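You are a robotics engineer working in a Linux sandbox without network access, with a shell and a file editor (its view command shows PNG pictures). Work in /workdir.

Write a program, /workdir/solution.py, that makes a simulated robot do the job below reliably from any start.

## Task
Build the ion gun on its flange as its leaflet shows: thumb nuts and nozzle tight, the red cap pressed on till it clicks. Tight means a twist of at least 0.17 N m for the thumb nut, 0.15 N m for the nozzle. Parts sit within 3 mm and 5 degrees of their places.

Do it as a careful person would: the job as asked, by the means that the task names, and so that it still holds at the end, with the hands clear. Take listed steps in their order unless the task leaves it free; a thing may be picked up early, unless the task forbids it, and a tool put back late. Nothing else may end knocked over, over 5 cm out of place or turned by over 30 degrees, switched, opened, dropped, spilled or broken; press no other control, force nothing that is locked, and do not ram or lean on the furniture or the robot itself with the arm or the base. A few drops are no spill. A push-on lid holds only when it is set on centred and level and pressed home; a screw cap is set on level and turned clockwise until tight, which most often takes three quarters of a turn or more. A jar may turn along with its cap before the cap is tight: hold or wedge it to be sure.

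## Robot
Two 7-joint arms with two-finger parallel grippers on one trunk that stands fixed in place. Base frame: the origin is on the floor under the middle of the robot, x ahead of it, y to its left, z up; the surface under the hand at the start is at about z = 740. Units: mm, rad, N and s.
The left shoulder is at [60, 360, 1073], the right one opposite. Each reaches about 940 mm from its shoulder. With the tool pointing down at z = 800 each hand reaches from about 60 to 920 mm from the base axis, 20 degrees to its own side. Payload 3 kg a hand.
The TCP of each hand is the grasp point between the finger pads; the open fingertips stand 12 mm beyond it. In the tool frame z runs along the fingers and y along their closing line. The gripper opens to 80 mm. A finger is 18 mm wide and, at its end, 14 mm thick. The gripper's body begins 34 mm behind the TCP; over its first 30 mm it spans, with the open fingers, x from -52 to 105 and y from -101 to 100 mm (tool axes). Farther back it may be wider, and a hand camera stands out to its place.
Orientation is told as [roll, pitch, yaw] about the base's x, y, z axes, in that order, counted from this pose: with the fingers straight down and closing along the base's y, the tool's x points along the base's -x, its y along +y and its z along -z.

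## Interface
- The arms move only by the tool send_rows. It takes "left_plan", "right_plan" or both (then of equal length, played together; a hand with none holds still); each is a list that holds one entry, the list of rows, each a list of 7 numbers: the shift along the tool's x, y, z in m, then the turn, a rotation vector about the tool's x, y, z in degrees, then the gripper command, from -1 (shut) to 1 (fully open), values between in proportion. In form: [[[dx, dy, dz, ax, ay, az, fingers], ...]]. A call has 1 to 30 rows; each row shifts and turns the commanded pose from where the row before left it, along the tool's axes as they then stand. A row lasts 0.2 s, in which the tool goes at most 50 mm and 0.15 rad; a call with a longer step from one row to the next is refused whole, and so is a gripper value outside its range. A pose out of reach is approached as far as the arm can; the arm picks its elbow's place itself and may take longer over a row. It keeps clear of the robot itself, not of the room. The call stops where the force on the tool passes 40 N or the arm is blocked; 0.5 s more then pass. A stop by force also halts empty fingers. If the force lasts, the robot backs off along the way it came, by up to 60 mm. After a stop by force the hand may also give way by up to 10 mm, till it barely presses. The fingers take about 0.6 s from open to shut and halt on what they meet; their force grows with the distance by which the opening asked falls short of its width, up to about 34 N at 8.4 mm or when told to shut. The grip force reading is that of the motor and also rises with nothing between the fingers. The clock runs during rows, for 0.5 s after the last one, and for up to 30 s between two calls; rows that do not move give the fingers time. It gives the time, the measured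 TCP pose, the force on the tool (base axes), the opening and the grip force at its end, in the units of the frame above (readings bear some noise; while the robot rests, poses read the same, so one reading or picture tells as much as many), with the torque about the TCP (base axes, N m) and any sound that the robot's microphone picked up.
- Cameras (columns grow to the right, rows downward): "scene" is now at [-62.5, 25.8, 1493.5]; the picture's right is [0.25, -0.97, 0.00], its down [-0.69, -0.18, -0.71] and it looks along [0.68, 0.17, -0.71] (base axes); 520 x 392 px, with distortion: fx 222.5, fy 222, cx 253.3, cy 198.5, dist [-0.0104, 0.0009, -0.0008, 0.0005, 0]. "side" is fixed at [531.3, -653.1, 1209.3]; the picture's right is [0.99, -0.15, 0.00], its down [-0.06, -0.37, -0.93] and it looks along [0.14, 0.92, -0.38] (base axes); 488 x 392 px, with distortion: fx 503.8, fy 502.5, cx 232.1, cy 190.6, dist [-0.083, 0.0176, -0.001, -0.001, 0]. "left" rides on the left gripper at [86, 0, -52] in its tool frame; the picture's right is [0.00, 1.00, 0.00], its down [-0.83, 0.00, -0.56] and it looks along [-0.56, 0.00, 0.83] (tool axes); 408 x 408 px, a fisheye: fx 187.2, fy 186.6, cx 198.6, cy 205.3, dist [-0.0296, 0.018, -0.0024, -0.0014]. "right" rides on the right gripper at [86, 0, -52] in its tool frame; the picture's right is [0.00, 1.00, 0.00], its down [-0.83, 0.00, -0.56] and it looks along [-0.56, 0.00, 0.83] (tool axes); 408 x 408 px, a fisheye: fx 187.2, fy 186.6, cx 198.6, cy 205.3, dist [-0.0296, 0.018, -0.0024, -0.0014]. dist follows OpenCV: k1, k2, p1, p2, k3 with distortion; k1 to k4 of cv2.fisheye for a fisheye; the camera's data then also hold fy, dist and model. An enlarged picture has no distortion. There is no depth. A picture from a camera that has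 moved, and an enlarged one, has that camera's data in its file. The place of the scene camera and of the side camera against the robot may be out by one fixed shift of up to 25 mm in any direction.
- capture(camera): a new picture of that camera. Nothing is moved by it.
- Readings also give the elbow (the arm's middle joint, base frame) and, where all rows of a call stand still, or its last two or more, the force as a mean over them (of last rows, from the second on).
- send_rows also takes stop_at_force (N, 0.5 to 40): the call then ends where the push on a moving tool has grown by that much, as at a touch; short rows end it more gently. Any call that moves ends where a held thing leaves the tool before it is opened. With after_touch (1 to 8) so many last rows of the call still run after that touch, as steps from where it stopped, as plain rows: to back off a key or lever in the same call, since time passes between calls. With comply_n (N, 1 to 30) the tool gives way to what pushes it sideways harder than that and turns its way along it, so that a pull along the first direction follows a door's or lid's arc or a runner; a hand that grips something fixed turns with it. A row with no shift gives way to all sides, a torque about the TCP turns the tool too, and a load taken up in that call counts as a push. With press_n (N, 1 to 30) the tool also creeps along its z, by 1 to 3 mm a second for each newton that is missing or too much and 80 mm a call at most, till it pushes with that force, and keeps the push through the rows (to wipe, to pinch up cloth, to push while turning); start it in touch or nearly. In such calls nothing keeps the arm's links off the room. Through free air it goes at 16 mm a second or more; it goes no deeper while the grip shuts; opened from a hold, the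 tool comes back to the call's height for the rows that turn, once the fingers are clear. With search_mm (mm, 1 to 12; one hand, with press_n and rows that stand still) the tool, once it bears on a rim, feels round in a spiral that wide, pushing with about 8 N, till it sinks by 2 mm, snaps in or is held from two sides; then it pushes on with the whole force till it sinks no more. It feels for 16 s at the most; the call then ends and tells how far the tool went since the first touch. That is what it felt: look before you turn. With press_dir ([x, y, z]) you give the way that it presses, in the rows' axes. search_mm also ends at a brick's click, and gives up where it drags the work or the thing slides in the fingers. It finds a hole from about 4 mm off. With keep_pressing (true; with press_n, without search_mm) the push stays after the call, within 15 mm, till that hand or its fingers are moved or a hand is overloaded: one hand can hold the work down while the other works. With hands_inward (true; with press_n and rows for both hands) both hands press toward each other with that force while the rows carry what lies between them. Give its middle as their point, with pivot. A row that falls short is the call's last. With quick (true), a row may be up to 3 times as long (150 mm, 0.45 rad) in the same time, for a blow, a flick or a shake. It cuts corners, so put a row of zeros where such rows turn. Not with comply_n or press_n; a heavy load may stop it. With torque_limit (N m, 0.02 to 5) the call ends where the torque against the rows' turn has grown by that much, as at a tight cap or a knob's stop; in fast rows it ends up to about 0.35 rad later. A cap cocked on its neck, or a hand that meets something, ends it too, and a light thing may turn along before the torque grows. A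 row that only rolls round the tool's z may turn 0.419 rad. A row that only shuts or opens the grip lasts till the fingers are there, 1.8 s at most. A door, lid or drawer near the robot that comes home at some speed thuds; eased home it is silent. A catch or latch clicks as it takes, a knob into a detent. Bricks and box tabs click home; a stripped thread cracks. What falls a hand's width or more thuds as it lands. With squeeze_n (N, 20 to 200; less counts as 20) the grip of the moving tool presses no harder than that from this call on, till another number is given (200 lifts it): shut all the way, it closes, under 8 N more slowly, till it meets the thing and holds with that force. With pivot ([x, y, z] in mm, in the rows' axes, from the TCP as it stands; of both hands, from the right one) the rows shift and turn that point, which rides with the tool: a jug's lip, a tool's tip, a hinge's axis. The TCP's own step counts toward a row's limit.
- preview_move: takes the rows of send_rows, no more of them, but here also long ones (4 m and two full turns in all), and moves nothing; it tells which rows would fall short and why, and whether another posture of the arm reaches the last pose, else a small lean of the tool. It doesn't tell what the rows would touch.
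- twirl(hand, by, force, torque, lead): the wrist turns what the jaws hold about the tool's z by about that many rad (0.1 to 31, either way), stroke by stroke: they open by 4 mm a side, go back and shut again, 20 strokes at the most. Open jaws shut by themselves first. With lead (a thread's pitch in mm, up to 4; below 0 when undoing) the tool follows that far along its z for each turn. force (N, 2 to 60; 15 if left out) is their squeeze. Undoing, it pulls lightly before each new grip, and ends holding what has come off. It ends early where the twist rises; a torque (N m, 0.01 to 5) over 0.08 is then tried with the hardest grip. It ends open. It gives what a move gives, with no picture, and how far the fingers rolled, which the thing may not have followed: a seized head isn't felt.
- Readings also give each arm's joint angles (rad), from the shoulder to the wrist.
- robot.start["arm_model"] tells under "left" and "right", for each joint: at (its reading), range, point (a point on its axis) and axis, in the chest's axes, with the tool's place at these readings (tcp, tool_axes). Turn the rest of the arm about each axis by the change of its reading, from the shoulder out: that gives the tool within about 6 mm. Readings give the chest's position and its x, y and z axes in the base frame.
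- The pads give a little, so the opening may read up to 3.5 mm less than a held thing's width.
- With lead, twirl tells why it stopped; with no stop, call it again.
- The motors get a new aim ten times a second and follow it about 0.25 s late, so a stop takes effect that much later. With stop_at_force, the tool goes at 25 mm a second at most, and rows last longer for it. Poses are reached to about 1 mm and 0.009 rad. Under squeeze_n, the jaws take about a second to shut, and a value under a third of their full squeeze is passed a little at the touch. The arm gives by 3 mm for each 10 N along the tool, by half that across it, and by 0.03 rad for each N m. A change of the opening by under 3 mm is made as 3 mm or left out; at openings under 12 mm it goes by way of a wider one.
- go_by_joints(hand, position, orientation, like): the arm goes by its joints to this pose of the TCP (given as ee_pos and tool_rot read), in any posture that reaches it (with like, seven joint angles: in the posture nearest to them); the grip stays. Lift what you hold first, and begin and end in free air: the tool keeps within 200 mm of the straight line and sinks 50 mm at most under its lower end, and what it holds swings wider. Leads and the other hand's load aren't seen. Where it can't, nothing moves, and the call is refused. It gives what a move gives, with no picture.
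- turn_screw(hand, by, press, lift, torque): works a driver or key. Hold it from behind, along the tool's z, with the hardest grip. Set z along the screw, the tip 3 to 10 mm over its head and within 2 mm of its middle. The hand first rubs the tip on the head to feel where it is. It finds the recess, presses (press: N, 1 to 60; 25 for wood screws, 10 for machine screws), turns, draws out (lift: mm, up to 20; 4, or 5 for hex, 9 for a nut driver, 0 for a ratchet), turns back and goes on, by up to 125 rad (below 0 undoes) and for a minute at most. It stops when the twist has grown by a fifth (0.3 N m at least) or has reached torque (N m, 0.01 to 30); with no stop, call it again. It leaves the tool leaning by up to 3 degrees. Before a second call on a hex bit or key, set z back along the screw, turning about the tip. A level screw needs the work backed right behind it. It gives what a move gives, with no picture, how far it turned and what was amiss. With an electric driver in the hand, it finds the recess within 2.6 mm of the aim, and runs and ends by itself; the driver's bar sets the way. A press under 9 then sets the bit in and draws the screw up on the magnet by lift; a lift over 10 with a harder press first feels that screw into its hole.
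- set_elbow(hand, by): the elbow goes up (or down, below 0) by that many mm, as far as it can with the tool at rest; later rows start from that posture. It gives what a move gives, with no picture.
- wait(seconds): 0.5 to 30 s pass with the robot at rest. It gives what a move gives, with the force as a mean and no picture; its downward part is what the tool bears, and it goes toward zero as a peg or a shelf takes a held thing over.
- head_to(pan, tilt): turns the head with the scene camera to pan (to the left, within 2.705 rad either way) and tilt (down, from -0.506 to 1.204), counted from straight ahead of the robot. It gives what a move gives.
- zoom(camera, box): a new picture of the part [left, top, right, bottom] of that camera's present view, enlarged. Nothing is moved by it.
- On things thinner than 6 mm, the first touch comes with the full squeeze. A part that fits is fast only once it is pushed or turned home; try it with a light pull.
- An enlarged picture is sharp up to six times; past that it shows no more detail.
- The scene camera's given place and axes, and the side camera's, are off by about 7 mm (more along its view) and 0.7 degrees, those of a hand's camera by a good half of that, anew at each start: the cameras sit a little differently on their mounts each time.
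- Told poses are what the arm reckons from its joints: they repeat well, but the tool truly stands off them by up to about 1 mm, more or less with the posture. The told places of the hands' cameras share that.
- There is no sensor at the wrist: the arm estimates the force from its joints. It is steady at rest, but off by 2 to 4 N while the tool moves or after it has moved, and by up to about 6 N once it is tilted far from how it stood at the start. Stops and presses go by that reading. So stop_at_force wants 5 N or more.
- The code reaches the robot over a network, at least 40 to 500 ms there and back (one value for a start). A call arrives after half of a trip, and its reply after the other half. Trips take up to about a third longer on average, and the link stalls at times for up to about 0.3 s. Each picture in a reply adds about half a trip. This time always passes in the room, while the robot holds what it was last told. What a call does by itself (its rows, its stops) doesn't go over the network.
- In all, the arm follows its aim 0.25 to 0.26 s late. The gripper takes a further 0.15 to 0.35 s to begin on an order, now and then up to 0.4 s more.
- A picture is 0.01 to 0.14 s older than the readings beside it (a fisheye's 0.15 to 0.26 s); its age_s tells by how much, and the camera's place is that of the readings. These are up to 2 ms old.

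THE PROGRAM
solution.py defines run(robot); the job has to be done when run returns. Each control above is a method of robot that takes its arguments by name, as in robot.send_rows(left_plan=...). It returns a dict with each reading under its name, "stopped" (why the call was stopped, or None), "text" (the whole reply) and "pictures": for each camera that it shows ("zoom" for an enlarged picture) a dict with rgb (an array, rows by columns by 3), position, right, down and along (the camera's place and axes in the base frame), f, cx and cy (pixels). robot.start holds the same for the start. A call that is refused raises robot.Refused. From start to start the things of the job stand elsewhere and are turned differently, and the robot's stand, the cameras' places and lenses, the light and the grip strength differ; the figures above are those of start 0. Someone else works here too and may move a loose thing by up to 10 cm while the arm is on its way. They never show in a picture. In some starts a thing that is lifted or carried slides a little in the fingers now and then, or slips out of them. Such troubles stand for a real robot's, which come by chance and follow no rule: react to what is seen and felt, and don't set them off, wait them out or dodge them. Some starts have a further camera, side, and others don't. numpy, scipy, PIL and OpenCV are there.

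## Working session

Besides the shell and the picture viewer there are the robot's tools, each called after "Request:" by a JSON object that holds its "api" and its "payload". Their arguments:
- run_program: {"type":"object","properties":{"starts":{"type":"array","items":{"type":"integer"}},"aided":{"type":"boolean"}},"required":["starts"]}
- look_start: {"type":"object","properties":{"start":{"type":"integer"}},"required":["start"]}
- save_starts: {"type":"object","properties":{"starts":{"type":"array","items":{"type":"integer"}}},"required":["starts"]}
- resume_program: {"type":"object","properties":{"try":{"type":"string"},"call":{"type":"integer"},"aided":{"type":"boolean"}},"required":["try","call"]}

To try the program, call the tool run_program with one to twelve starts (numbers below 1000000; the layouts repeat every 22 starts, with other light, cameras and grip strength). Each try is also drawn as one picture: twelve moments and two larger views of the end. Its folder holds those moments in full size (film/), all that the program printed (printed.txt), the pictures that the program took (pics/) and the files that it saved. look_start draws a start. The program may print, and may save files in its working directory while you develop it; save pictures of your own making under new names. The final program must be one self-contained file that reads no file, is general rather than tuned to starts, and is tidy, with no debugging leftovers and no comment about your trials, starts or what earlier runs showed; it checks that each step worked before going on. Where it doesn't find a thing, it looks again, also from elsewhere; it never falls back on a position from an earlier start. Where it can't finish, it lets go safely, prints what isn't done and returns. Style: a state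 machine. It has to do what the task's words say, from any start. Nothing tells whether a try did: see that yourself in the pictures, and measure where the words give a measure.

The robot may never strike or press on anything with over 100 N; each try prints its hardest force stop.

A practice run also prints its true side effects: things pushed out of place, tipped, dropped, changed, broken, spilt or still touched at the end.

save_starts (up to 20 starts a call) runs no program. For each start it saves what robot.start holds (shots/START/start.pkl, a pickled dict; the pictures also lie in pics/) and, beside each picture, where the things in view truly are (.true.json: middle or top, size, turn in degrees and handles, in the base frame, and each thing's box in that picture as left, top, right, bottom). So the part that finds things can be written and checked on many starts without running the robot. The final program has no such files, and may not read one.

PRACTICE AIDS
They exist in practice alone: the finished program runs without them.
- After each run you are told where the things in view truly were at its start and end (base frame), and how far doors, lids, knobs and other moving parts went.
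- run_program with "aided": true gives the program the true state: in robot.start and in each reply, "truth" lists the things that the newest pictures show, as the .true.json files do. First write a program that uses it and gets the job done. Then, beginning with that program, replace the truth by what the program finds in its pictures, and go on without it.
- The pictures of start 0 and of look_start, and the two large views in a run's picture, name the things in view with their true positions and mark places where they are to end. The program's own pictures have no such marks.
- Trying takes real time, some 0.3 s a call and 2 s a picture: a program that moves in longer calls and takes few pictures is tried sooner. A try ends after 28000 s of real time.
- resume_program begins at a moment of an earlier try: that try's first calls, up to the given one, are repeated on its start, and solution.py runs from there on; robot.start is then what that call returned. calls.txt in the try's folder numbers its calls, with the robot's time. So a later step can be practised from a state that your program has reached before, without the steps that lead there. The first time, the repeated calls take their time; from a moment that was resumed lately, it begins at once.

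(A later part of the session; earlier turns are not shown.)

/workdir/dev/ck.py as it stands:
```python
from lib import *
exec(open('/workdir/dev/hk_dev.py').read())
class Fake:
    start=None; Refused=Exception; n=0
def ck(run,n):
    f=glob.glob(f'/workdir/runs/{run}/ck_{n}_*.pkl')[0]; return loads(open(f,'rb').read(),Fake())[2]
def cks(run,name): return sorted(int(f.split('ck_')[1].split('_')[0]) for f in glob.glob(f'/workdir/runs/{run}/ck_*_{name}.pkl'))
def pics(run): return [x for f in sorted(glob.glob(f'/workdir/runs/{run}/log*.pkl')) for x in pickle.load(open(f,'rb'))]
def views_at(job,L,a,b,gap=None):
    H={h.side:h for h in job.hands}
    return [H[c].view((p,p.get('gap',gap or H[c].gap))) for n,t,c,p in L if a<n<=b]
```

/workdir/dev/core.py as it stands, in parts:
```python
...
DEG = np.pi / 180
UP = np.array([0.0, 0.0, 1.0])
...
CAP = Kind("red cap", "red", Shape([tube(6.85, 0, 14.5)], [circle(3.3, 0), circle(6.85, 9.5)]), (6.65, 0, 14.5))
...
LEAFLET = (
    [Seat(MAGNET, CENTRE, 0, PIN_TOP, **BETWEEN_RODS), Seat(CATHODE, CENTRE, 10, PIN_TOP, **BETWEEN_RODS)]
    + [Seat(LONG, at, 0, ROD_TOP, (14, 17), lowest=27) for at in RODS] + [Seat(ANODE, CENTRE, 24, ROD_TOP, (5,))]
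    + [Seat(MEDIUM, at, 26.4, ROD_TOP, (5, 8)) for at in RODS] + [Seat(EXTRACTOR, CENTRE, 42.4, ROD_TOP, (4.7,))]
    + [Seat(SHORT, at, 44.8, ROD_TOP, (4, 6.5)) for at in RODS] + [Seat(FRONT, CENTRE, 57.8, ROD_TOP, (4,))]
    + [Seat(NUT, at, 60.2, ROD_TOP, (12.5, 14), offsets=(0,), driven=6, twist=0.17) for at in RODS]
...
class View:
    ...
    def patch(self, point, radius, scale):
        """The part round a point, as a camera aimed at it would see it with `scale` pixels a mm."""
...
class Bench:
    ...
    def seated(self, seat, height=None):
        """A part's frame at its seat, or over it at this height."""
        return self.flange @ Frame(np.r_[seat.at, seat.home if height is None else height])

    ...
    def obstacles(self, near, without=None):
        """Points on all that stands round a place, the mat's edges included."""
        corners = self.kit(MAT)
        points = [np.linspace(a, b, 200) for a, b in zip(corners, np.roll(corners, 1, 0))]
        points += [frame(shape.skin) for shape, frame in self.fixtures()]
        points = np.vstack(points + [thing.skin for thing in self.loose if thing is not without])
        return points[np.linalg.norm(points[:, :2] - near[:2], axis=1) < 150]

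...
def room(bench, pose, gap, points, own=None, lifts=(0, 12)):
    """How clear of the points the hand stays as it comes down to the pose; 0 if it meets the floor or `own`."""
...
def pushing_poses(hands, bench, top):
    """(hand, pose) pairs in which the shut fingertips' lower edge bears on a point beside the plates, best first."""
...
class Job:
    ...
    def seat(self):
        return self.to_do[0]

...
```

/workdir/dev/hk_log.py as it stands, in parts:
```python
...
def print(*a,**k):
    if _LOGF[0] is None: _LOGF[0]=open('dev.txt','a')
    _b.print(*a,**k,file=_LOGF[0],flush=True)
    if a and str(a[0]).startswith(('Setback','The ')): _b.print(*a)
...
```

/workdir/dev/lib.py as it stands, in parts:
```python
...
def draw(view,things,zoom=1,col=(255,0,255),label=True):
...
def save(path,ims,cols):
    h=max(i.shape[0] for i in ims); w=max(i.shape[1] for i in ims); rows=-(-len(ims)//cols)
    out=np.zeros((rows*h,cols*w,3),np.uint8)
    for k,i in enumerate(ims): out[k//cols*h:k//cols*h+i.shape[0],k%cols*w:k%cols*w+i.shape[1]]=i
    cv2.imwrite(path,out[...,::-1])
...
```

```bash
cd /workdir; mkdir -p bak; cp dev/core.py bak/core_023.py; grep -B7 -m2 "no longer" runs/023_start4/dev.txt | cut -c1-150; echo; grep -B5 -A3 "no longer" runs/023_start14/dev.txt | grep -E "saw|plan|take"| cut -c1-150; echo; sed -n '/plan.*red cap.*FIT/,$p' runs/023_start8/dev.txt | cut -c1-170; grep -h -E "JOINTS|REFUSED" runs/023_start[45]/dev.txt | head -8;  grep -h REFUSED runs/023*/dev.txt | sort | uniq -c
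```

```text
Fitted: extractor plate
[462 t549 l] inspect cpu 111 wall 1394 
    saw short spacer [ 855.4 -206.4  746.5] tilt 0 sc 77 m 0.85
[473 t560 r] decide cpu 112 wall 1413 
    plan right short spacer take y-2 p-22 gap 22.4 put [662. -65. 770.] y-0 p-22 left 0 held [ 8.01  0.   14.82]
[474 t560 r] take cpu 115 wall 1419 
    confirm None
Setback: the short spacer is no longer where it was
[477 t566 r] recover cpu 115 wall 1423 
[479 t570 r] inspect cpu 115 wall 1427 
    saw short spacer [ 854.4 -207.   747. ] tilt 0 sc 72 m 0.80
[488 t575 r] decide cpu 116 wall 1438 
    plan right short spacer take y-2 p-22 gap 22.4 put [662. -65. 769.] y-0 p-22 left 0 held [ 7.81 -0.   14.33]
[489 t575 r] take cpu 118 wall 1444 
    confirm None
Setback: the short spacer is no longer where it was

    saw short spacer [ 853.4 -142.2  746.1] tilt 0 sc 79 m 0.85
    plan right short spacer take y2 p-22 gap 22.4 put [ 672. -171.  769.] y30 p-22 left 0 held [ 7.99  0.   14.78]
[530 t621 r] take cpu 115 wall 1540 
    saw short spacer [ 853.4 -142.2  745.9] tilt 0 sc 82 m 0.88
    plan right short spacer take y2 p-22 gap 22.4 put [ 672. -171.  770.] y30 p-22 left 0 held [ 8.06  0.   14.94]
[545 t635 r] take cpu 118 wall 1562 
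    saw short spacer [ 852.8 -142.5  746.4] tilt 0 sc 83 m 0.89

    plan left red cap take y0 p-30 gap 22.3 put [665.  55. 792.] y-6 p-30 FIT held [ 7.4  -0.   15.81]
[1131 t1969 l] take cpu 176 wall 5173 
    confirm [0.28 0.03 0.  ]
[1138 t1987 l] aim cpu 176 wall 5193 
    flange True [ 0.19 -0.03  0.  ] -1.40
    held [ 0.04 -0.    0.04] [-0.    0.11 -0.01] w 12.6
[1145 t1999 l] insert cpu 176 wall 5220 
    lower to 5.3: foot 6.1 off [ 0.01 -0.21] F [-2.3  0.2  3.2]
[1146 t2001 l] press cpu 176 wall 5230 foot 6.1 F [-2.3  0.2  3.2]
    push [665.4  54.8 796.1] [-3.9  1.8  6.9] 
    push [665.4  54.8 796. ] [-4.4  2.5  8.8] 
    push [665.2  54.8 795.7] [-2.   0.8  9.9] 
    push [665.4  54.7 795.4] [-4.1  1.8 13.4] 
    push [665.5  54.8 794.9] [-1.8  2.1 14.7] 
    push [665.4  54.8 794.6] [-1.6  2.2 15.3] 
    push [665.8  55.  793.4] [-2.2 -0.5 15. ] 
    push [665.8  54.8 793.1] [-2.2  1.3 16.8] 
    push [665.5  54.7 792.4] [-2.5  1.2 19.4] 
    push [665.5  54.7 792. ] [-2.8  1.3 21.6] 
[1160 t2024 l] verify cpu 177 wall 5397 
    rise -0.13390612907642563
The red cap is not home yet.
[1161 t2024 l] push_home cpu 177 wall 5398 
    push [664.4  55.3 806. ] [-1.2  0.3  5.7] 
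    push [664.5  55.3 805.9] [-1.6  1.2  8.5] 
    push [664.1  54.5 805.9] [-1.6  1.8 10.5] 
    push [664.4  54.3 805.7] [-1.3  0.2 15. ] 
    push [664.6  54.9 805.4] [-0.5  0.1 17. ] 
    push [665.8  55.2 805. ] [ 0.3 -0.1 17.8] 
    push [665.6  54.4 804.9] [ 0.9 -1.  21.7] 
    push [665.9  54.7 804.8] [ 0.5 -1.  22.6] 
    push [666.3  54.1 804.6] [ 0.3 -1.3 25.3] 
    push [667.   54.5 804.8] [ 1.1 -2.  26.8] 
    push [667.   52.5 804.7] [ 2.6 -3.3 30.9] 
    push [667.1  52.7 804.7] [ 2.9 -3.4 33.2] 
    push [668.6  52.  804.3] [ 2.1 -2.3 34.5] 
[1184 t2066 l] verify cpu 179 wall 5672 
    rise 1.3432866806913308
The red cap is not home yet.
[1185 t2066 l] push_home cpu 179 wall 5673 
    push [663.9  55.  805.6] [-2.1  0.6  8.4] 
    push [664.1  55.2 805.5] [-2.3  0.2 11. ] 
    push [664.5  55.3 805.4] [-2.3  0.3 12.7] 
    push [664.2  55.7 805.3] [-1.8  0.3 15.1] 
    push [664.4  55.3 804.9] [-0.2  0.  16.5] 
    push [665.6  54.9 804.8] [ 0.  -0.5 18.7] 
    push [665.4  54.7 804.7] [ 0.7  0.  22.9] 
    push [666.3  54.4 804.7] [ 1.  -0.7 24.8] 
    push [666.9  53.5 804.4] [ 1.2 -1.2 27.6] 
    push [667.3  53.6 804.3] [ 1.5 -1.4 29.4] 
    push [668.1  53.2 804.2] [ 1.5 -1.7 32.5] 
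    push [668.6  52.6 804. ] [ 1.3 -1.8 34.3] 
[1207 t2111 l] verify cpu 181 wall 5961 
    rise -1.7154954533504019
    rise 1.1914194339291226
The red cap is not home yet.
[1217 t2125 l] push_home cpu 181 wall 5984 
    push [663.8  55.2 805.7] [-1.2 -0.1  6.6] 
    push [663.8  54.8 805.6] [-1.1  0.6  9.6] 
    push [664.2  55.  805.6] [-1.   0.2 11. ] 
    push [663.9  55.1 805.6] [-0.8  0.1 13.1] 
    push [664.6  55.2 804.7] [ 0.8  0.  16.4] 
    push [665.5  55.2 804.9] [ 0.5 -0.9 15.9] 
    push [665.8  54.9 804.7] [ 0.6 -0.5 20.4] 
    push [666.7  54.5 804.4] [ 0.8 -0.3 22. ] 
    push [666.3  55.  804.4] [ 1.   0.1 25. ] 
    push [667.2  54.5 804.3] [ 1.   0.1 26.4] 
    push [667.3  55.  804.3] [ 1.1  0.3 28.9] 
    push [668.7  55.5 804.1] [ 3.8  0.2 32.1] 
    STOP stopped in row 3 (left hand): the force on the tool passed its limit at 48 N (the readings are from after the  F [-1.4 -0.1  1.1] w 0.4
    SOUND heard snap
    push [669.9  55.3 802.4] [-1.4 -0.1  1.1] snap
    STOP stopped in row 2 (left hand): the force on the tool passed its limit at 40 N (the readings are from after the  F [ -4.8   0.6 -10.2] w 0.0
Setback: the left hand was stopped: stopped in row 2 (left hand): the force on the tool passed its limit at 40 N (the readings are from after the stop); the commanded pos
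[1239 t2169 l] recover cpu 183 wall 6307 
[1242 t2175 l] verify cpu 183 wall 6359 
    rise -2.334448948252545
    rise -0.2283971513802534
Fitted: red cap
[1252 t2189 l] finish cpu 183 wall 6384 
The ion gun is built.
    JOINTS right [-1.108, -0.44, 0.782, 2.456, 0.361, 1.04, -0.56] [-0.152, -0.312, -0.12, 2.463, -0.047, 0.99, -0.241] None 2
    JOINTS left [-2.368, 0.564, 2.164, 2.435, -0.515, 1.103, 0.122] [-0.155, -0.309, -0.119, 2.459, -0.047, 0.99, -0.241] None 5
    JOINTS right [-2.464, 0.501, 2.248, 2.442, -0.438, 1.073, 0.065] [-0.147, -0.311, -0.126, 2.461, -0.051, 0.991, -0.243] None 5
    JOINTS left [-2.159, 0.759, 2.025, 2.402, -0.719, 1.236, 0.284] [-0.155, -0.307, -0.119, 2.457, -0.044, 0.993, -0.239] None 6
    JOINTS right [-1.117, -0.442, 0.792, 2.45, 0.363, 1.04, -0.569] [-0.152, -0.312, -0.12, 2.464, -0.045, 0.984, -0.244] None 3
```

```bash
cd /workdir; for d in runs/022_start{7,10,11,12,13} runs/023_start{5,6,8,9,14,15,16,17,18}; do echo $d g $(grep twist $d/dev.txt | tail -1 | awk '{print $6}') $(grep "plan.*red cap.*FIT" $d/dev.txt | tail -1| sed -E 's/.*plan (.).*\] (y.*) FIT.*/\1 \2/') $(sed -n '/plan.*red cap.*FIT/,$p' $d/dev.txt | sed -n '1,/verify/p' | grep -E "push|lower" | tr -d '[]' | awk '/lower/{printf "foot%s ",$5} /push/{printf "%.1f/%.0f%s ",$4-790,$7,$8}') $(grep rise $d/dev.txt | tail -1 | cut -c1-14); done; cd dev; cat > t_y.py <<'E'
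from ck import *
run='023_start8'; job=ck(run,1242); L=pics(run); b=job.bench; seat=LEAFLET[19]
V=views_at(job,L,1146,1252); print(len(V))
ims=[draw(v,[(CAP.shape,b.seated(seat))]) for v in V]
save('/tmp/m.png',ims[:3]+ims[3:4]+ims[6:10],4)
job=ck(run,1161); top=b.seated(seat, seat.home + seat.driven + seat.kind.shape.height).pos; print(top,b.flange.pos)
for h,p in pushing_poses(job.hands,b,top)[:4]: print(h.side,p.pos,p.yaw/DEG,p.pitch/DEG,room(b,p,0,b.obstacles(top),lifts=range(-3,90,4)))
E
python3 t_y.py
```

```text
runs/022_start7 g 28.7 l y-179 p45 foot7.5 3.3/13 3.2/17 3.1/19 2.3/19snap rise -1.04
runs/022_start10 g 27.3 r y-7 p-30 foot6.3 3.4/11 3.4/13 3.3/15 2.3/17snap rise -0.61
runs/022_start11 g 29.5 r y-4 p-30 foot5.7 rise -0.38
runs/022_start12 g 27.9 l y-8 p-30 foot11.0 foot6.3 4.0/6 3.9/8 3.8/12 3.0/13snap rise -1.25
runs/022_start13 g 30.2 r y177 p48 foot6.7 6.0/8 6.0/11 5.9/12 5.9/16 5.8/18 4.8/18snap rise -1.05
runs/023_start5 g 29.7 l y5 p-30 foot5.2 rise -0.52
runs/023_start6 g 30.8 r y175 p48 foot6.1 2.6/10 2.6/12 2.5/14 1.4/16snap rise -0.32
runs/023_start8 g 24.9 l y-6 p-30 foot6.1 6.1/7 6.0/9 5.7/10 5.4/13 4.9/15 4.6/15 3.4/15 3.1/17 2.4/19 2.0/22 rise -0.22
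runs/023_start9 g 23.1 l y0 p-30 foot6.1 3.9/9 3.9/11 3.9/12 3.8/16 3.7/16 2.5/17snap rise -0.72
runs/023_start14 g 34.2 r y1 p-30 foot6.2 4.5/9 4.5/10 4.4/11 4.3/15 3.3/15snap rise -0.70
runs/023_start15 g 31.3 l y-175 p45 foot5.7 5.9/4 5.8/8 5.8/11 5.7/13 5.6/17 4.6/19snap rise -0.08
runs/023_start16 g 29.6 l y-8 p-30 foot6.2 2.5/10 2.5/10 2.3/14 2.1/15 2.1/17 1.2/18snap rise -0.53
runs/023_start17 g 31.4 r y-7 p-30 foot12.4 foot4.9 1.9/6 1.8/8 1.8/11 1.7/13 1.5/16 1.3/18 1.1/20 0.9/22 0.8/24 0.0/25snap rise -0.96
runs/023_start18 g 28.9 l y-7 p-30 foot6.6 3.7/9 3.6/11 3.6/12 3.5/14 2.7/16snap rise -0.43
10
[666.81  55.09 790.63] [708.96  50.54 769.73]
left [663.7   55.42 805.48] -6.155046348336717 -45.0 1.7141491174697876
left [663.42  55.45 805.24] -186.15504634833673 50.0 1.9257628917694092
left [663.74  55.42 805.6 ] -6.155046348336717 -41.0 1.8443214893341064
left [662.71  55.53 805.48] -6.155046348336717 -45.0 2.7085354328155518
```

View /tmp/m.png

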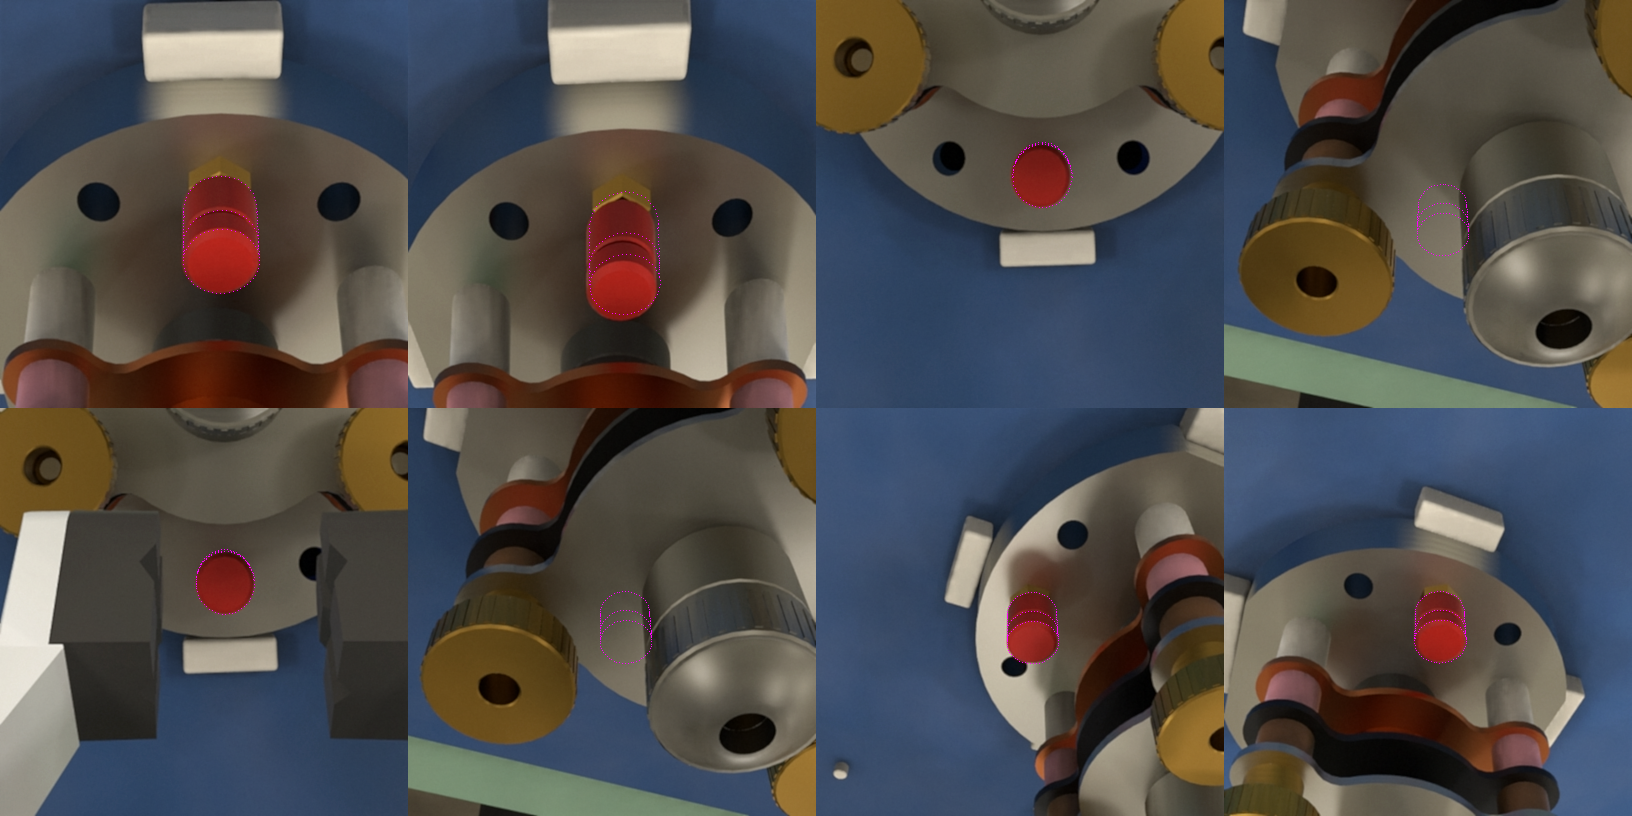

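```bash
cd /workdir/dev; cat > t_y.py <<'E'
from ck import *
seat=LEAFLET[19]; ims=[]
def add(v,b,t):
    p=v.patch(b.seated(seat).pos+4*UP,14,11); im=draw(p,[]); cv2.putText(im,t,(5,15),0,.5,(255,255,0)); ims.append(im)
run='023_start8'; job=ck(run,1242); L=pics(run); b=job.bench
V=views_at(job,L,1146,1252)
for k in(0,1,8,9): add(V[k],b,f'8:{k}')
for s in(9,14,16,17):
    run=f'023_start{s}'; n=cks(run,'verify')[-1]; job=ck(run,n); add(views_at(job,pics(run),n,n+2)[0],job.bench,str(s))
save('/tmp/m.png',ims,4)
E
python3 t_y.py; grep -h -E "push|PRESS" ../runs/020_start[23]/printed.txt | cut -c1-80 | head -60
```

```text
    PRESS ['clock: 319.0', 'right_ee_pos: [652.2, 34.0, 793.4]', 'right_tool_rot
[223 t326 r] push_home cpu 66 wall 894 
    push [657.1  35.5 806.2] [-1.2 -0.9  8.3] 
    push [657.3  35.5 806.1] [-1.3 -1.3  9.8] 
    push [658.1  35.8 805.7] [-0.8 -1.3 10.8] 
    push [658.1  35.8 805.6] [-0.5 -1.8 13. ] 
    push [658.1  35.8 805.6] [-1.1 -2.2 14.9] 
    push [658.1  35.9 805.5] [-1.6 -2.7 16.7] 
    push [658.   35.9 805.5] [-2.3 -3.2 18.5] 
    push [657.9  35.9 805.4] [-2.7 -3.7 20.4] 
    push [657.9  36.  805.4] [-3.1 -4.2 22.1] 
    push [657.9  35.8 805.3] [-2.8 -3.1 23.6] 
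    push [657.8  36.  805.3] [-4.  -5.  25.8] 
    push [657.8  35.9 805.2] [-3.7 -4.1 27.2] 
    push [657.8  36.1 805.2] [-4.9 -6.1 29.5] 
    push [657.8  36.  805.2] [-4.7 -5.2 30.9] 
    push [657.9  35.8 805.1] [-5.  -5.5 32.7] 
[350 t625 l] push_home cpu 58 wall 1997 
    push [691.2 109.7 806.1] [1.  0.5 9.1] 
    push [691.6 109.6 805.8] [ 1.5  0.6 10.4] 
    push [691.8 109.5 805.7] [ 1.4  0.6 10.5] 
    push [691.9 109.5 805.6] [ 0.2  1.3 12.9] 
    push [691.7 109.4 805.5] [ 1.9  2.  14. ] 
    push [691.9 109.4 805.5] [ 0.1  2.4 16.1] 
    push [691.8 109.3 805.5] [-1.2  2.9 19.9] 
    push [691.6 109.4 805.4] [ 0.6  0.6 21.4] 
    push [691.8 109.3 805.4] [-2.3  2.6 24. ] 
    push [691.4 109.5 805. ] [-3.1  2.6 24.8] snap
```

View /tmp/m.png

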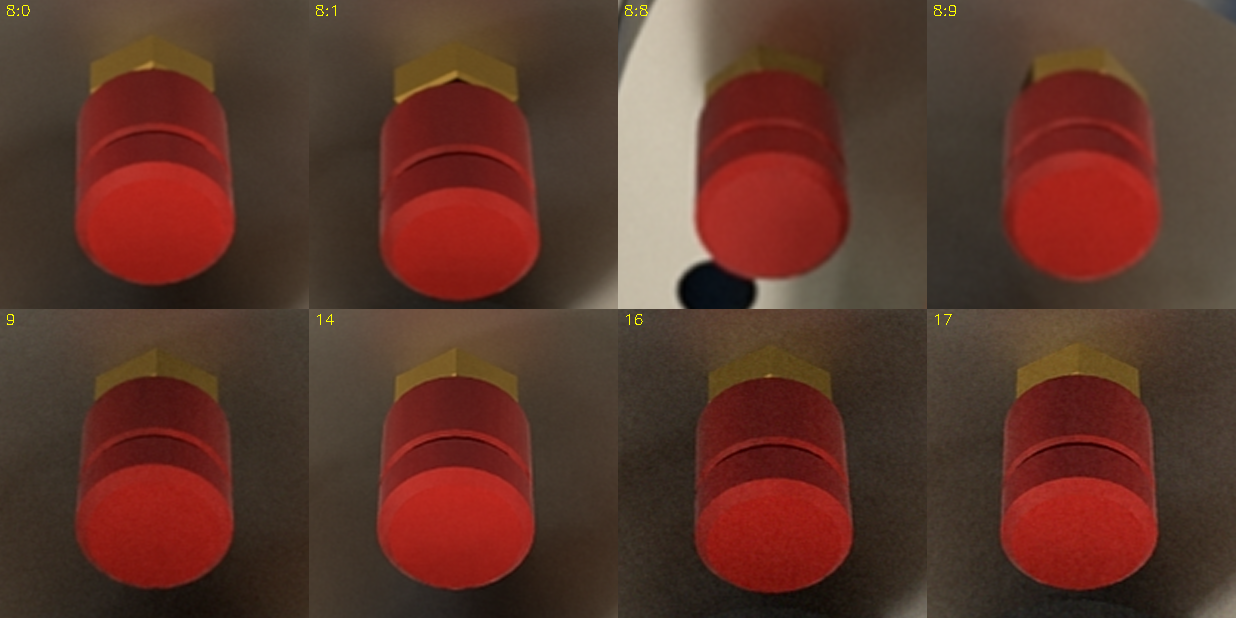

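```bash
cd /workdir && wc -l src/*.py && ls runs | tail -30
```

```text
    94 src/a_head.py
   220 src/b_shapes.py
   234 src/c_vision.py
   284 src/d_hand.py
   374 src/e_bench.py
   368 src/f_plan.py
   463 src/g_job.py
  2037 total
019_start0
019_start1
019_start2
019_start3
020_start2
020_start3
021_start10
021_start3
022_start10
022_start11
022_start12
022_start13
022_start14
022_start15
022_start4
022_start5
022_start6
022_start7
022_start8
022_start9
023_start14
023_start15
023_start16
023_start17
023_start18
023_start4
023_start5
023_start6
023_start8
023_start9
```

```bash
cd /workdir && cat src/a_head.py src/b_shapes.py
```

```text
"""Builds the ion gun on its flange, in the order of its leaflet.

Parts are found by matching their outlines in the hand cameras' pictures. Each
one is picked up, stood upright on a free spot if need be, measured in the
fingers, fitted and checked. Units are mm, rad and N.
"""
from copy import copy
from dataclasses import dataclass, field, replace
from itertools import islice, product

import cv2
import numpy as np
from scipy.optimize import least_squares
from scipy.spatial import cKDTree
from scipy.spatial.transform import Rotation

DEG = np.pi / 180
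UP = np.array([0.0, 0.0, 1.0])


# --------------------------------------------------------------------------- geometry

def turn(vector):
    return Rotation.from_rotvec(vector).as_matrix()


def turn_y(angle):
    c, s = np.cos(angle), np.sin(angle)
    return np.array([[c, 0, s], [0, 1, 0], [-s, 0, c]])


def turn_z(angle):
    c, s = np.cos(angle), np.sin(angle)
    return np.array([[c, -s, 0], [s, c, 0], [0, 0, 1]])


def polar(radius, angle, z=0.0):
    return np.array([radius * np.cos(angle), radius * np.sin(angle), z])


def unit(v):
    return v / np.maximum(np.linalg.norm(v, axis=-1, keepdims=True), 1e-9)


def wrap(angle, period=2 * np.pi):
    return (angle + period / 2) % period - period / 2


def grid(*axes):
    return np.stack(np.meshgrid(*axes, indexing="ij"), -1)


@dataclass
class Frame:
    """A place and an orientation; maps its own coordinates to those outside."""
    pos: np.ndarray
    rot: np.ndarray = field(default_factory=lambda: np.eye(3))

    def __call__(self, points):
        return np.asarray(points) @ self.rot.T + self.pos

    def __matmul__(self, other):
        return Frame(self(other.pos), self.rot @ other.rot)

    def local(self, points):
        return (np.asarray(points) - self.pos) @ self.rot

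    def inverse(self):
        return Frame(-self.pos @ self.rot, self.rot.T)

    def shifted(self, by):
        return Frame(self.pos + by, self.rot)

    @property
    def axis(self):
        return self.rot[:, 2]

    @property
    def tilt(self):
        return float(np.arccos(np.clip(self.rot[2, 2], -1, 1)))

    @property
    def heading(self):
        return float(np.arctan2(self.rot[1, 0], self.rot[0, 0]))


TOOL_DOWN = np.diag([-1.0, 1.0, -1.0])


def tool_rot(yaw, pitch):
    """Tool axes with a level closing line. A positive pitch lifts the camera's side."""
    return turn_z(yaw) @ turn_y(pitch) @ TOOL_DOWN


# --------------------------------------------------------------------------- the parts

def tube(radius, z0, z1, at=(0.0, 0.0), top=None):
    """A cylinder, or a cone if `top` gives another radius at z1."""
    return radius, radius if top is None else top, z0, z1, at[0], at[1]


def circle(radius, z, at=(0.0, 0.0)):
    return radius, z, at[0], at[1]


def rectangle(x0, x1, y0, y1, z):
    return np.array([[x0, y0, z], [x1, y0, z], [x1, y1, z], [x0, y1, z]], float)


class Shape:
    """A union of upright tubes with circles marked on it; z runs up the finished gun.

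    The edges of `plain` tubes are not looked for, nor those that lie inside one of the `fillets`.
    """

    def __init__(self, tubes, marks=(), spacing=0.8, plain=(), fillets=(), bevel=0.3):
        self.spacing, count = spacing, len(tubes)
        self.tubes = tubes = np.array([*tubes, *plain], float)
        self.height = tubes[:, 3].max()
        self.seen = tubes.copy()        # bevelled ends make a part look a little shorter
        self.seen[:, 2:4] += bevel * (tubes[:, 2:4] == (0, self.height)) * (1, -1)
        self.drawn = self.seen[:count]
        rims = sorted({(r, z, x, y) for r0, r1, z0, z1, x, y in self.drawn for r, z in ((r0, z0), (r1, z1))})
        self.middle = np.array([0, 0, self.height / 2])
        self.hulls = [np.vstack([self._ring(r0, z0, x, y, 2.0)[0], self._ring(r1, z1, x, y, 2.0)[0]])
                      for r0, r1, z0, z1, x, y in tubes]
        self.corners = np.vstack(self.hulls)
        self.size = np.linalg.norm(self.corners - self.middle, axis=1).max()
        self.radius = np.hypot(*self.corners[:, :2].T).max()
        rings = [self._ring(*rim, spacing) for rim in rims]
        rings = [(p[open_], t[open_]) for p, t in rings for open_ in [~self._buried(p, fillets)]]
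        rings += [self._ring(*mark, spacing) for mark in marks]
        self.points = np.vstack([p for p, _ in rings])
        self.tangents = np.vstack([t for _, t in rings])
        self.skin, self.fine_skin = self._skin(2.5, 4, 6), self._skin(1, 1, 1.5)

    @staticmethod
    def _ring(radius, z, x, y, spacing):
        count = max(12, round(2 * np.pi * radius / spacing))
        angle = 2 * np.pi * np.arange(count) / count
        c, s, zero = np.cos(angle), np.sin(angle), np.zeros(count)
        return (np.stack([x + radius * c, y + radius * s, zero + z], 1),
                np.stack([-s, c, zero], 1) * 2 * np.pi * radius / count)

    def _buried(self, points, fillets):
        r0, r1, z0, z1, x, y = np.vstack([self.tubes, *fillets]).T[..., None]
        inside = np.hypot(points[:, 0] - x, points[:, 1] - y) < np.minimum(r0, r1) - 0.2
        return (inside & (points[:, 2] > z0 - 0.01) & (points[:, 2] < z1 + 0.01)).any(0)

    def _skin(self, around, along, across):
        """Points all over the surface, so far apart round the sides, up them, and on the ends."""
        rings = []
        for r0, r1, z0, z1, x, y in self.tubes:
            for u in np.linspace(0, 1, int((z1 - z0) / along) + 2):
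                rings.append(self._ring(r0 + u * (r1 - r0), z0 + u * (z1 - z0), x, y, around)[0])
            for r, z in ((r0, z0), (r1, z1)):
                rings += [self._ring(inner, z, x, y, across)[0] for inner in np.arange(r - across, 1, -across)]
        return np.vstack(rings)

    def hides(self, points, eye, grow=-0.15):
        """Which of the points the shape covers for the eye (all in its own frame)."""
        r0, r1, z0, z1, x, y = self.seen.T[..., None]
        ray = eye - points
        dz = np.where(np.abs(ray[:, 2]) < 1e-6, 1e-6, ray[:, 2])
        ends = (z0 - grow - points[:, 2]) / dz, (z1 + grow - points[:, 2]) / dz
        near, far = np.maximum(np.minimum(*ends), 0), np.minimum(np.maximum(*ends), 1)
        slope = (r1 - r0) / (z1 - z0)
        px, py, r, dr = points[:, 0] - x, points[:, 1] - y, r0 + grow + slope * (points[:, 2] - z0), slope * dz
        a = ray[:, 0] ** 2 + ray[:, 1] ** 2 - dr ** 2
        b = px * ray[:, 0] + py * ray[:, 1] - r * dr
        c = px ** 2 + py ** 2 - r ** 2
        closest = np.clip(-b / np.maximum(a, 1e-9), near, far)
        depth = np.minimum.reduce([(a * s + 2 * b) * s + c for s in (near, far, closest)])
        return ((near < far) & (depth < 0)).any(0)

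    def outline(self, eye, grain=False):
        """The edges seen from the eye: points, and tangents as long as each one's share.

        With `grain`, lines up the tubes' sides instead: shades and highlights run that way.
        """
        points, tangents = ([np.zeros((0, 3)) if grain else rims] for rims in (self.points, self.tangents))
        for r0, r1, z0, z1, x, y in self.drawn:
            away = np.hypot(eye[0] - x, eye[1] - y)
            radius_at_eye = r0 + (r1 - r0) * (eye[2] - z0) / (z1 - z0)
            if abs(radius_at_eye) < away:
                count = max(1, round((z1 - z0) / self.spacing))
                for side in (-0.5, -0.16, 0.16, 0.5) if grain else (-1, 1):
                    angle = np.arctan2(eye[1] - y, eye[0] - x) + side * np.arccos(radius_at_eye / away)
                    foot, top = polar(r0, angle, z0) + (x, y, 0), polar(r1, angle, z1) + (x, y, 0)
                    points.append(foot + (np.arange(count)[:, None] + 0.5) / count * (top - foot))
                    tangents.append(np.tile((top - foot) / count, (count, 1)))
        points, tangents = np.vstack(points), np.vstack(tangents)
        seen = ~self.hides(points, eye)
        return points[seen], tangents[seen]


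@dataclass(eq=False)
class Kind:
    name: str
    colour: str
    shape: Shape
    grip: tuple                 # radius, bottom and top of the band that the fingers take
    either_way: bool = False    # may go in upside down
    plate: bool = False


ROD_CIRCLE, ROD_RADIUS, ROD_TOP = 38.0, 2.86, 71.1
ROD_ANGLES = (0.0, 120 * DEG, -120 * DEG)
RODS = [polar(ROD_CIRCLE, angle)[:2] for angle in ROD_ANGLES]
PIN_TOP, POST, POST_TOP = 16.2, (-42.4, 0.0), 12.8
FLANGE_HEIGHT, MAT_HEIGHT = 18.0, 12.0


def spacer(name, colour, height):
    shape = Shape([tube(7, 0, height)], [circle(3.35, 0.3), circle(3.35, height - 0.3)])
    return Kind(name, colour, shape, (6.7, 0, height), either_way=True)


def plate(name, colour, thickness, boss, bore, height):
    tubes = [tube(29, 0, thickness), tube(boss, thickness, height)] + [tube(10.5, 0, thickness, at) for at in RODS]
    marks = [circle(bore, height)] + [circle(3.35, thickness, at) for at in RODS]
    necks = [tube(12, 0, thickness, at * 29 / ROD_CIRCLE) for at in RODS]
    return Kind(name, colour, Shape(tubes, marks, 1.2, fillets=necks), (boss, thickness, height), plate=True)


MAGNET = Kind("ring magnet", "black", Shape([tube(14.9, 0, 10)], [circle(4.2, 0), circle(4.2, 10)]),
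              (14.5, 0, 10), either_way=True)
CATHODE = Kind("cathode", "grey", Shape([tube(9, 0, 10)], [circle(3.6, 0), circle(9, 7.5)]), (8.75, 0, 10))
LONG = spacer("long spacer", "grey", 24)
MEDIUM = spacer("medium spacer", "pink", 16)
SHORT = spacer("short spacer", "brown", 13)
ANODE = plate("anode plate", "copper", 2.4, 16.9, 10.9, 14)
EXTRACTOR = plate("extractor plate", "black", 2.4, 13, 5.7, 12)
FRONT = plate("front plate", "grey", 2.4, 9.85, 6.65, 12)
NUT = Kind("thumb nut", "brass", Shape([tube(7, 0, 10.3), tube(12.45, 10.3, 20)], [circle(3.1, 0), circle(3.1, 20)]),
           (12.25, 10, 20))
INSERT = Kind("aperture insert", "brass", Shape([tube(6.4, 0, 5), tube(8.45, 5, 15)], [circle(1, 0), circle(1, 15)]),
              (8.3, 5, 15))
NOZZLE = Kind("nozzle", "grey", Shape([tube(13.45, 0, 29.7), tube(13.45, 29.7, 35, top=5.5)],
                                      [circle(10.3, 0), circle(13.45, 17.5), circle(3.8, 35)],
                                      fillets=[tube(6, 34, 35)]), (13, 0, 30))
CAP = Kind("red cap", "red", Shape([tube(6.85, 0, 14.5)], [circle(3.3, 0), circle(6.85, 9.5)]), (6.65, 0, 14.5))

HOLES = [polar(46.2, angle * DEG) for angle in (30, -30, 60, -60, 150, -150)]
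FLANGE = Shape([tube(ROD_RADIUS, 56, ROD_TOP - 1.2, at) for at in RODS],
               [circle(3.9, 0, at) for at in HOLES] + [circle(2, ROD_TOP, at) for at in RODS],
               plain=[tube(56, -FLANGE_HEIGHT, 0), tube(ROD_RADIUS, 0, PIN_TOP), tube(6.4, 0, 5, POST),
                      tube(ROD_RADIUS, 5, POST_TOP, POST)] + [tube(ROD_RADIUS, 0, 56, at) for at in RODS],
               fillets=[tube(4, 0, ROD_TOP, at) for at in RODS], bevel=0)

GUN = Shape([tube(58, -FLANGE_HEIGHT, 85)])      # the room that the finished gun takes up

# The kit's mat in the flange's frame: its outline, its label, and the blocks, ring and pegs that stand on it.
MAT = rectangle(-134.5, 134.5, -310, 310, -FLANGE_HEIGHT)
LABEL = rectangle(-130, -117, 180, 289.5, -FLANGE_HEIGHT)
FITTINGS = Shape([tube(64, -FLANGE_HEIGHT, -4), tube(10.7, -FLANGE_HEIGHT, -11.5, (-94.5, 154.7))]
                 + [tube(2.7, -FLANGE_HEIGHT, -13, at) for at in product((-84.2, 1.2, 86.3), (-105, -153, -201))])


@dataclass(eq=False)
class Seat:
    """A part's place in the gun, and how it may be held on the way in. Heights are over the flange."""
    kind: Kind
    at: np.ndarray
    home: float                 # of the part's foot, when it is fitted
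    entry: float                # of its foot, where it first meets its mate
    tips: tuple                 # heights of the fingertips over its foot
    lowest: float = 0.0         # how low the fingertips can go before the hand meets the rods
    pitches: tuple = (0.0,)     # of the tool, in degrees
    offsets: tuple = (0.0, 2.5, -2.5)   # of the pads from the part's axis
    driven: float = 0.0         # the last of its way, over which it is screwed or pressed
    twist: float = 0.0          # the least torque, if it is screwed on
    clicks: bool = False


CENTRE = np.zeros(2)
BETWEEN_RODS = dict(tips=(3.0, 4.5), lowest=11.0, pitches=(-8, -10, -6), offsets=(0.0, 1.5, -1.5))
LEAFLET = (
    [Seat(MAGNET, CENTRE, 0, PIN_TOP, **BETWEEN_RODS), Seat(CATHODE, CENTRE, 10, PIN_TOP, **BETWEEN_RODS)]
    + [Seat(LONG, at, 0, ROD_TOP, (14, 17), lowest=27) for at in RODS] + [Seat(ANODE, CENTRE, 24, ROD_TOP, (5,))]
    + [Seat(MEDIUM, at, 26.4, ROD_TOP, (5, 8)) for at in RODS] + [Seat(EXTRACTOR, CENTRE, 42.4, ROD_TOP, (4.7,))]
    + [Seat(SHORT, at, 44.8, ROD_TOP, (4, 6.5)) for at in RODS] + [Seat(FRONT, CENTRE, 57.8, ROD_TOP, (4,))]
    + [Seat(NUT, at, 60.2, ROD_TOP, (12.5, 14), offsets=(0,), driven=6, twist=0.17) for at in RODS]
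    + [Seat(INSERT, CENTRE, 64.8, 69.8, (7, 9), offsets=(0, 4, -4)),
       Seat(NOZZLE, CENTRE, 61.8, 69.8, (22,), offsets=(0,), driven=3, twist=0.15),
       Seat(CAP, np.array(POST), 5, POST_TOP, (2.5, 4.5), pitches=(-30, -33, 45, 48), driven=1.4, clicks=True)])


@dataclass(eq=False)
class Thing:
    kind: Kind
    frame: Frame
    score: float = 0.0      # how much of the pictures it explains
    match: float = 0.0      # the share of its edges that the pictures show
    inspected: bool = False
    failures: int = 0       # tries at taking it that came to nothing
    turns_left: int = 3     # quarter turns to stand it up, as reckoned when it was set down

    @property
    def middle(self):
        return self.frame(self.kind.shape.middle)

    @property
    def skin(self):
        return self.frame(self.kind.shape.skin)

    def contains(self, points):
        """Whether any of the points lies inside it."""
        local = self.frame.local(points)
        r0, r1, z0, z1, x, y = self.kind.shape.tubes.T[..., None]
        inside = np.hypot(local[:, 0] - x, local[:, 1] - y) < np.maximum(r0, r1)
        return bool((inside & (local[:, 2] > z0 - 1) & (local[:, 2] < z1 + 1)).any())
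```

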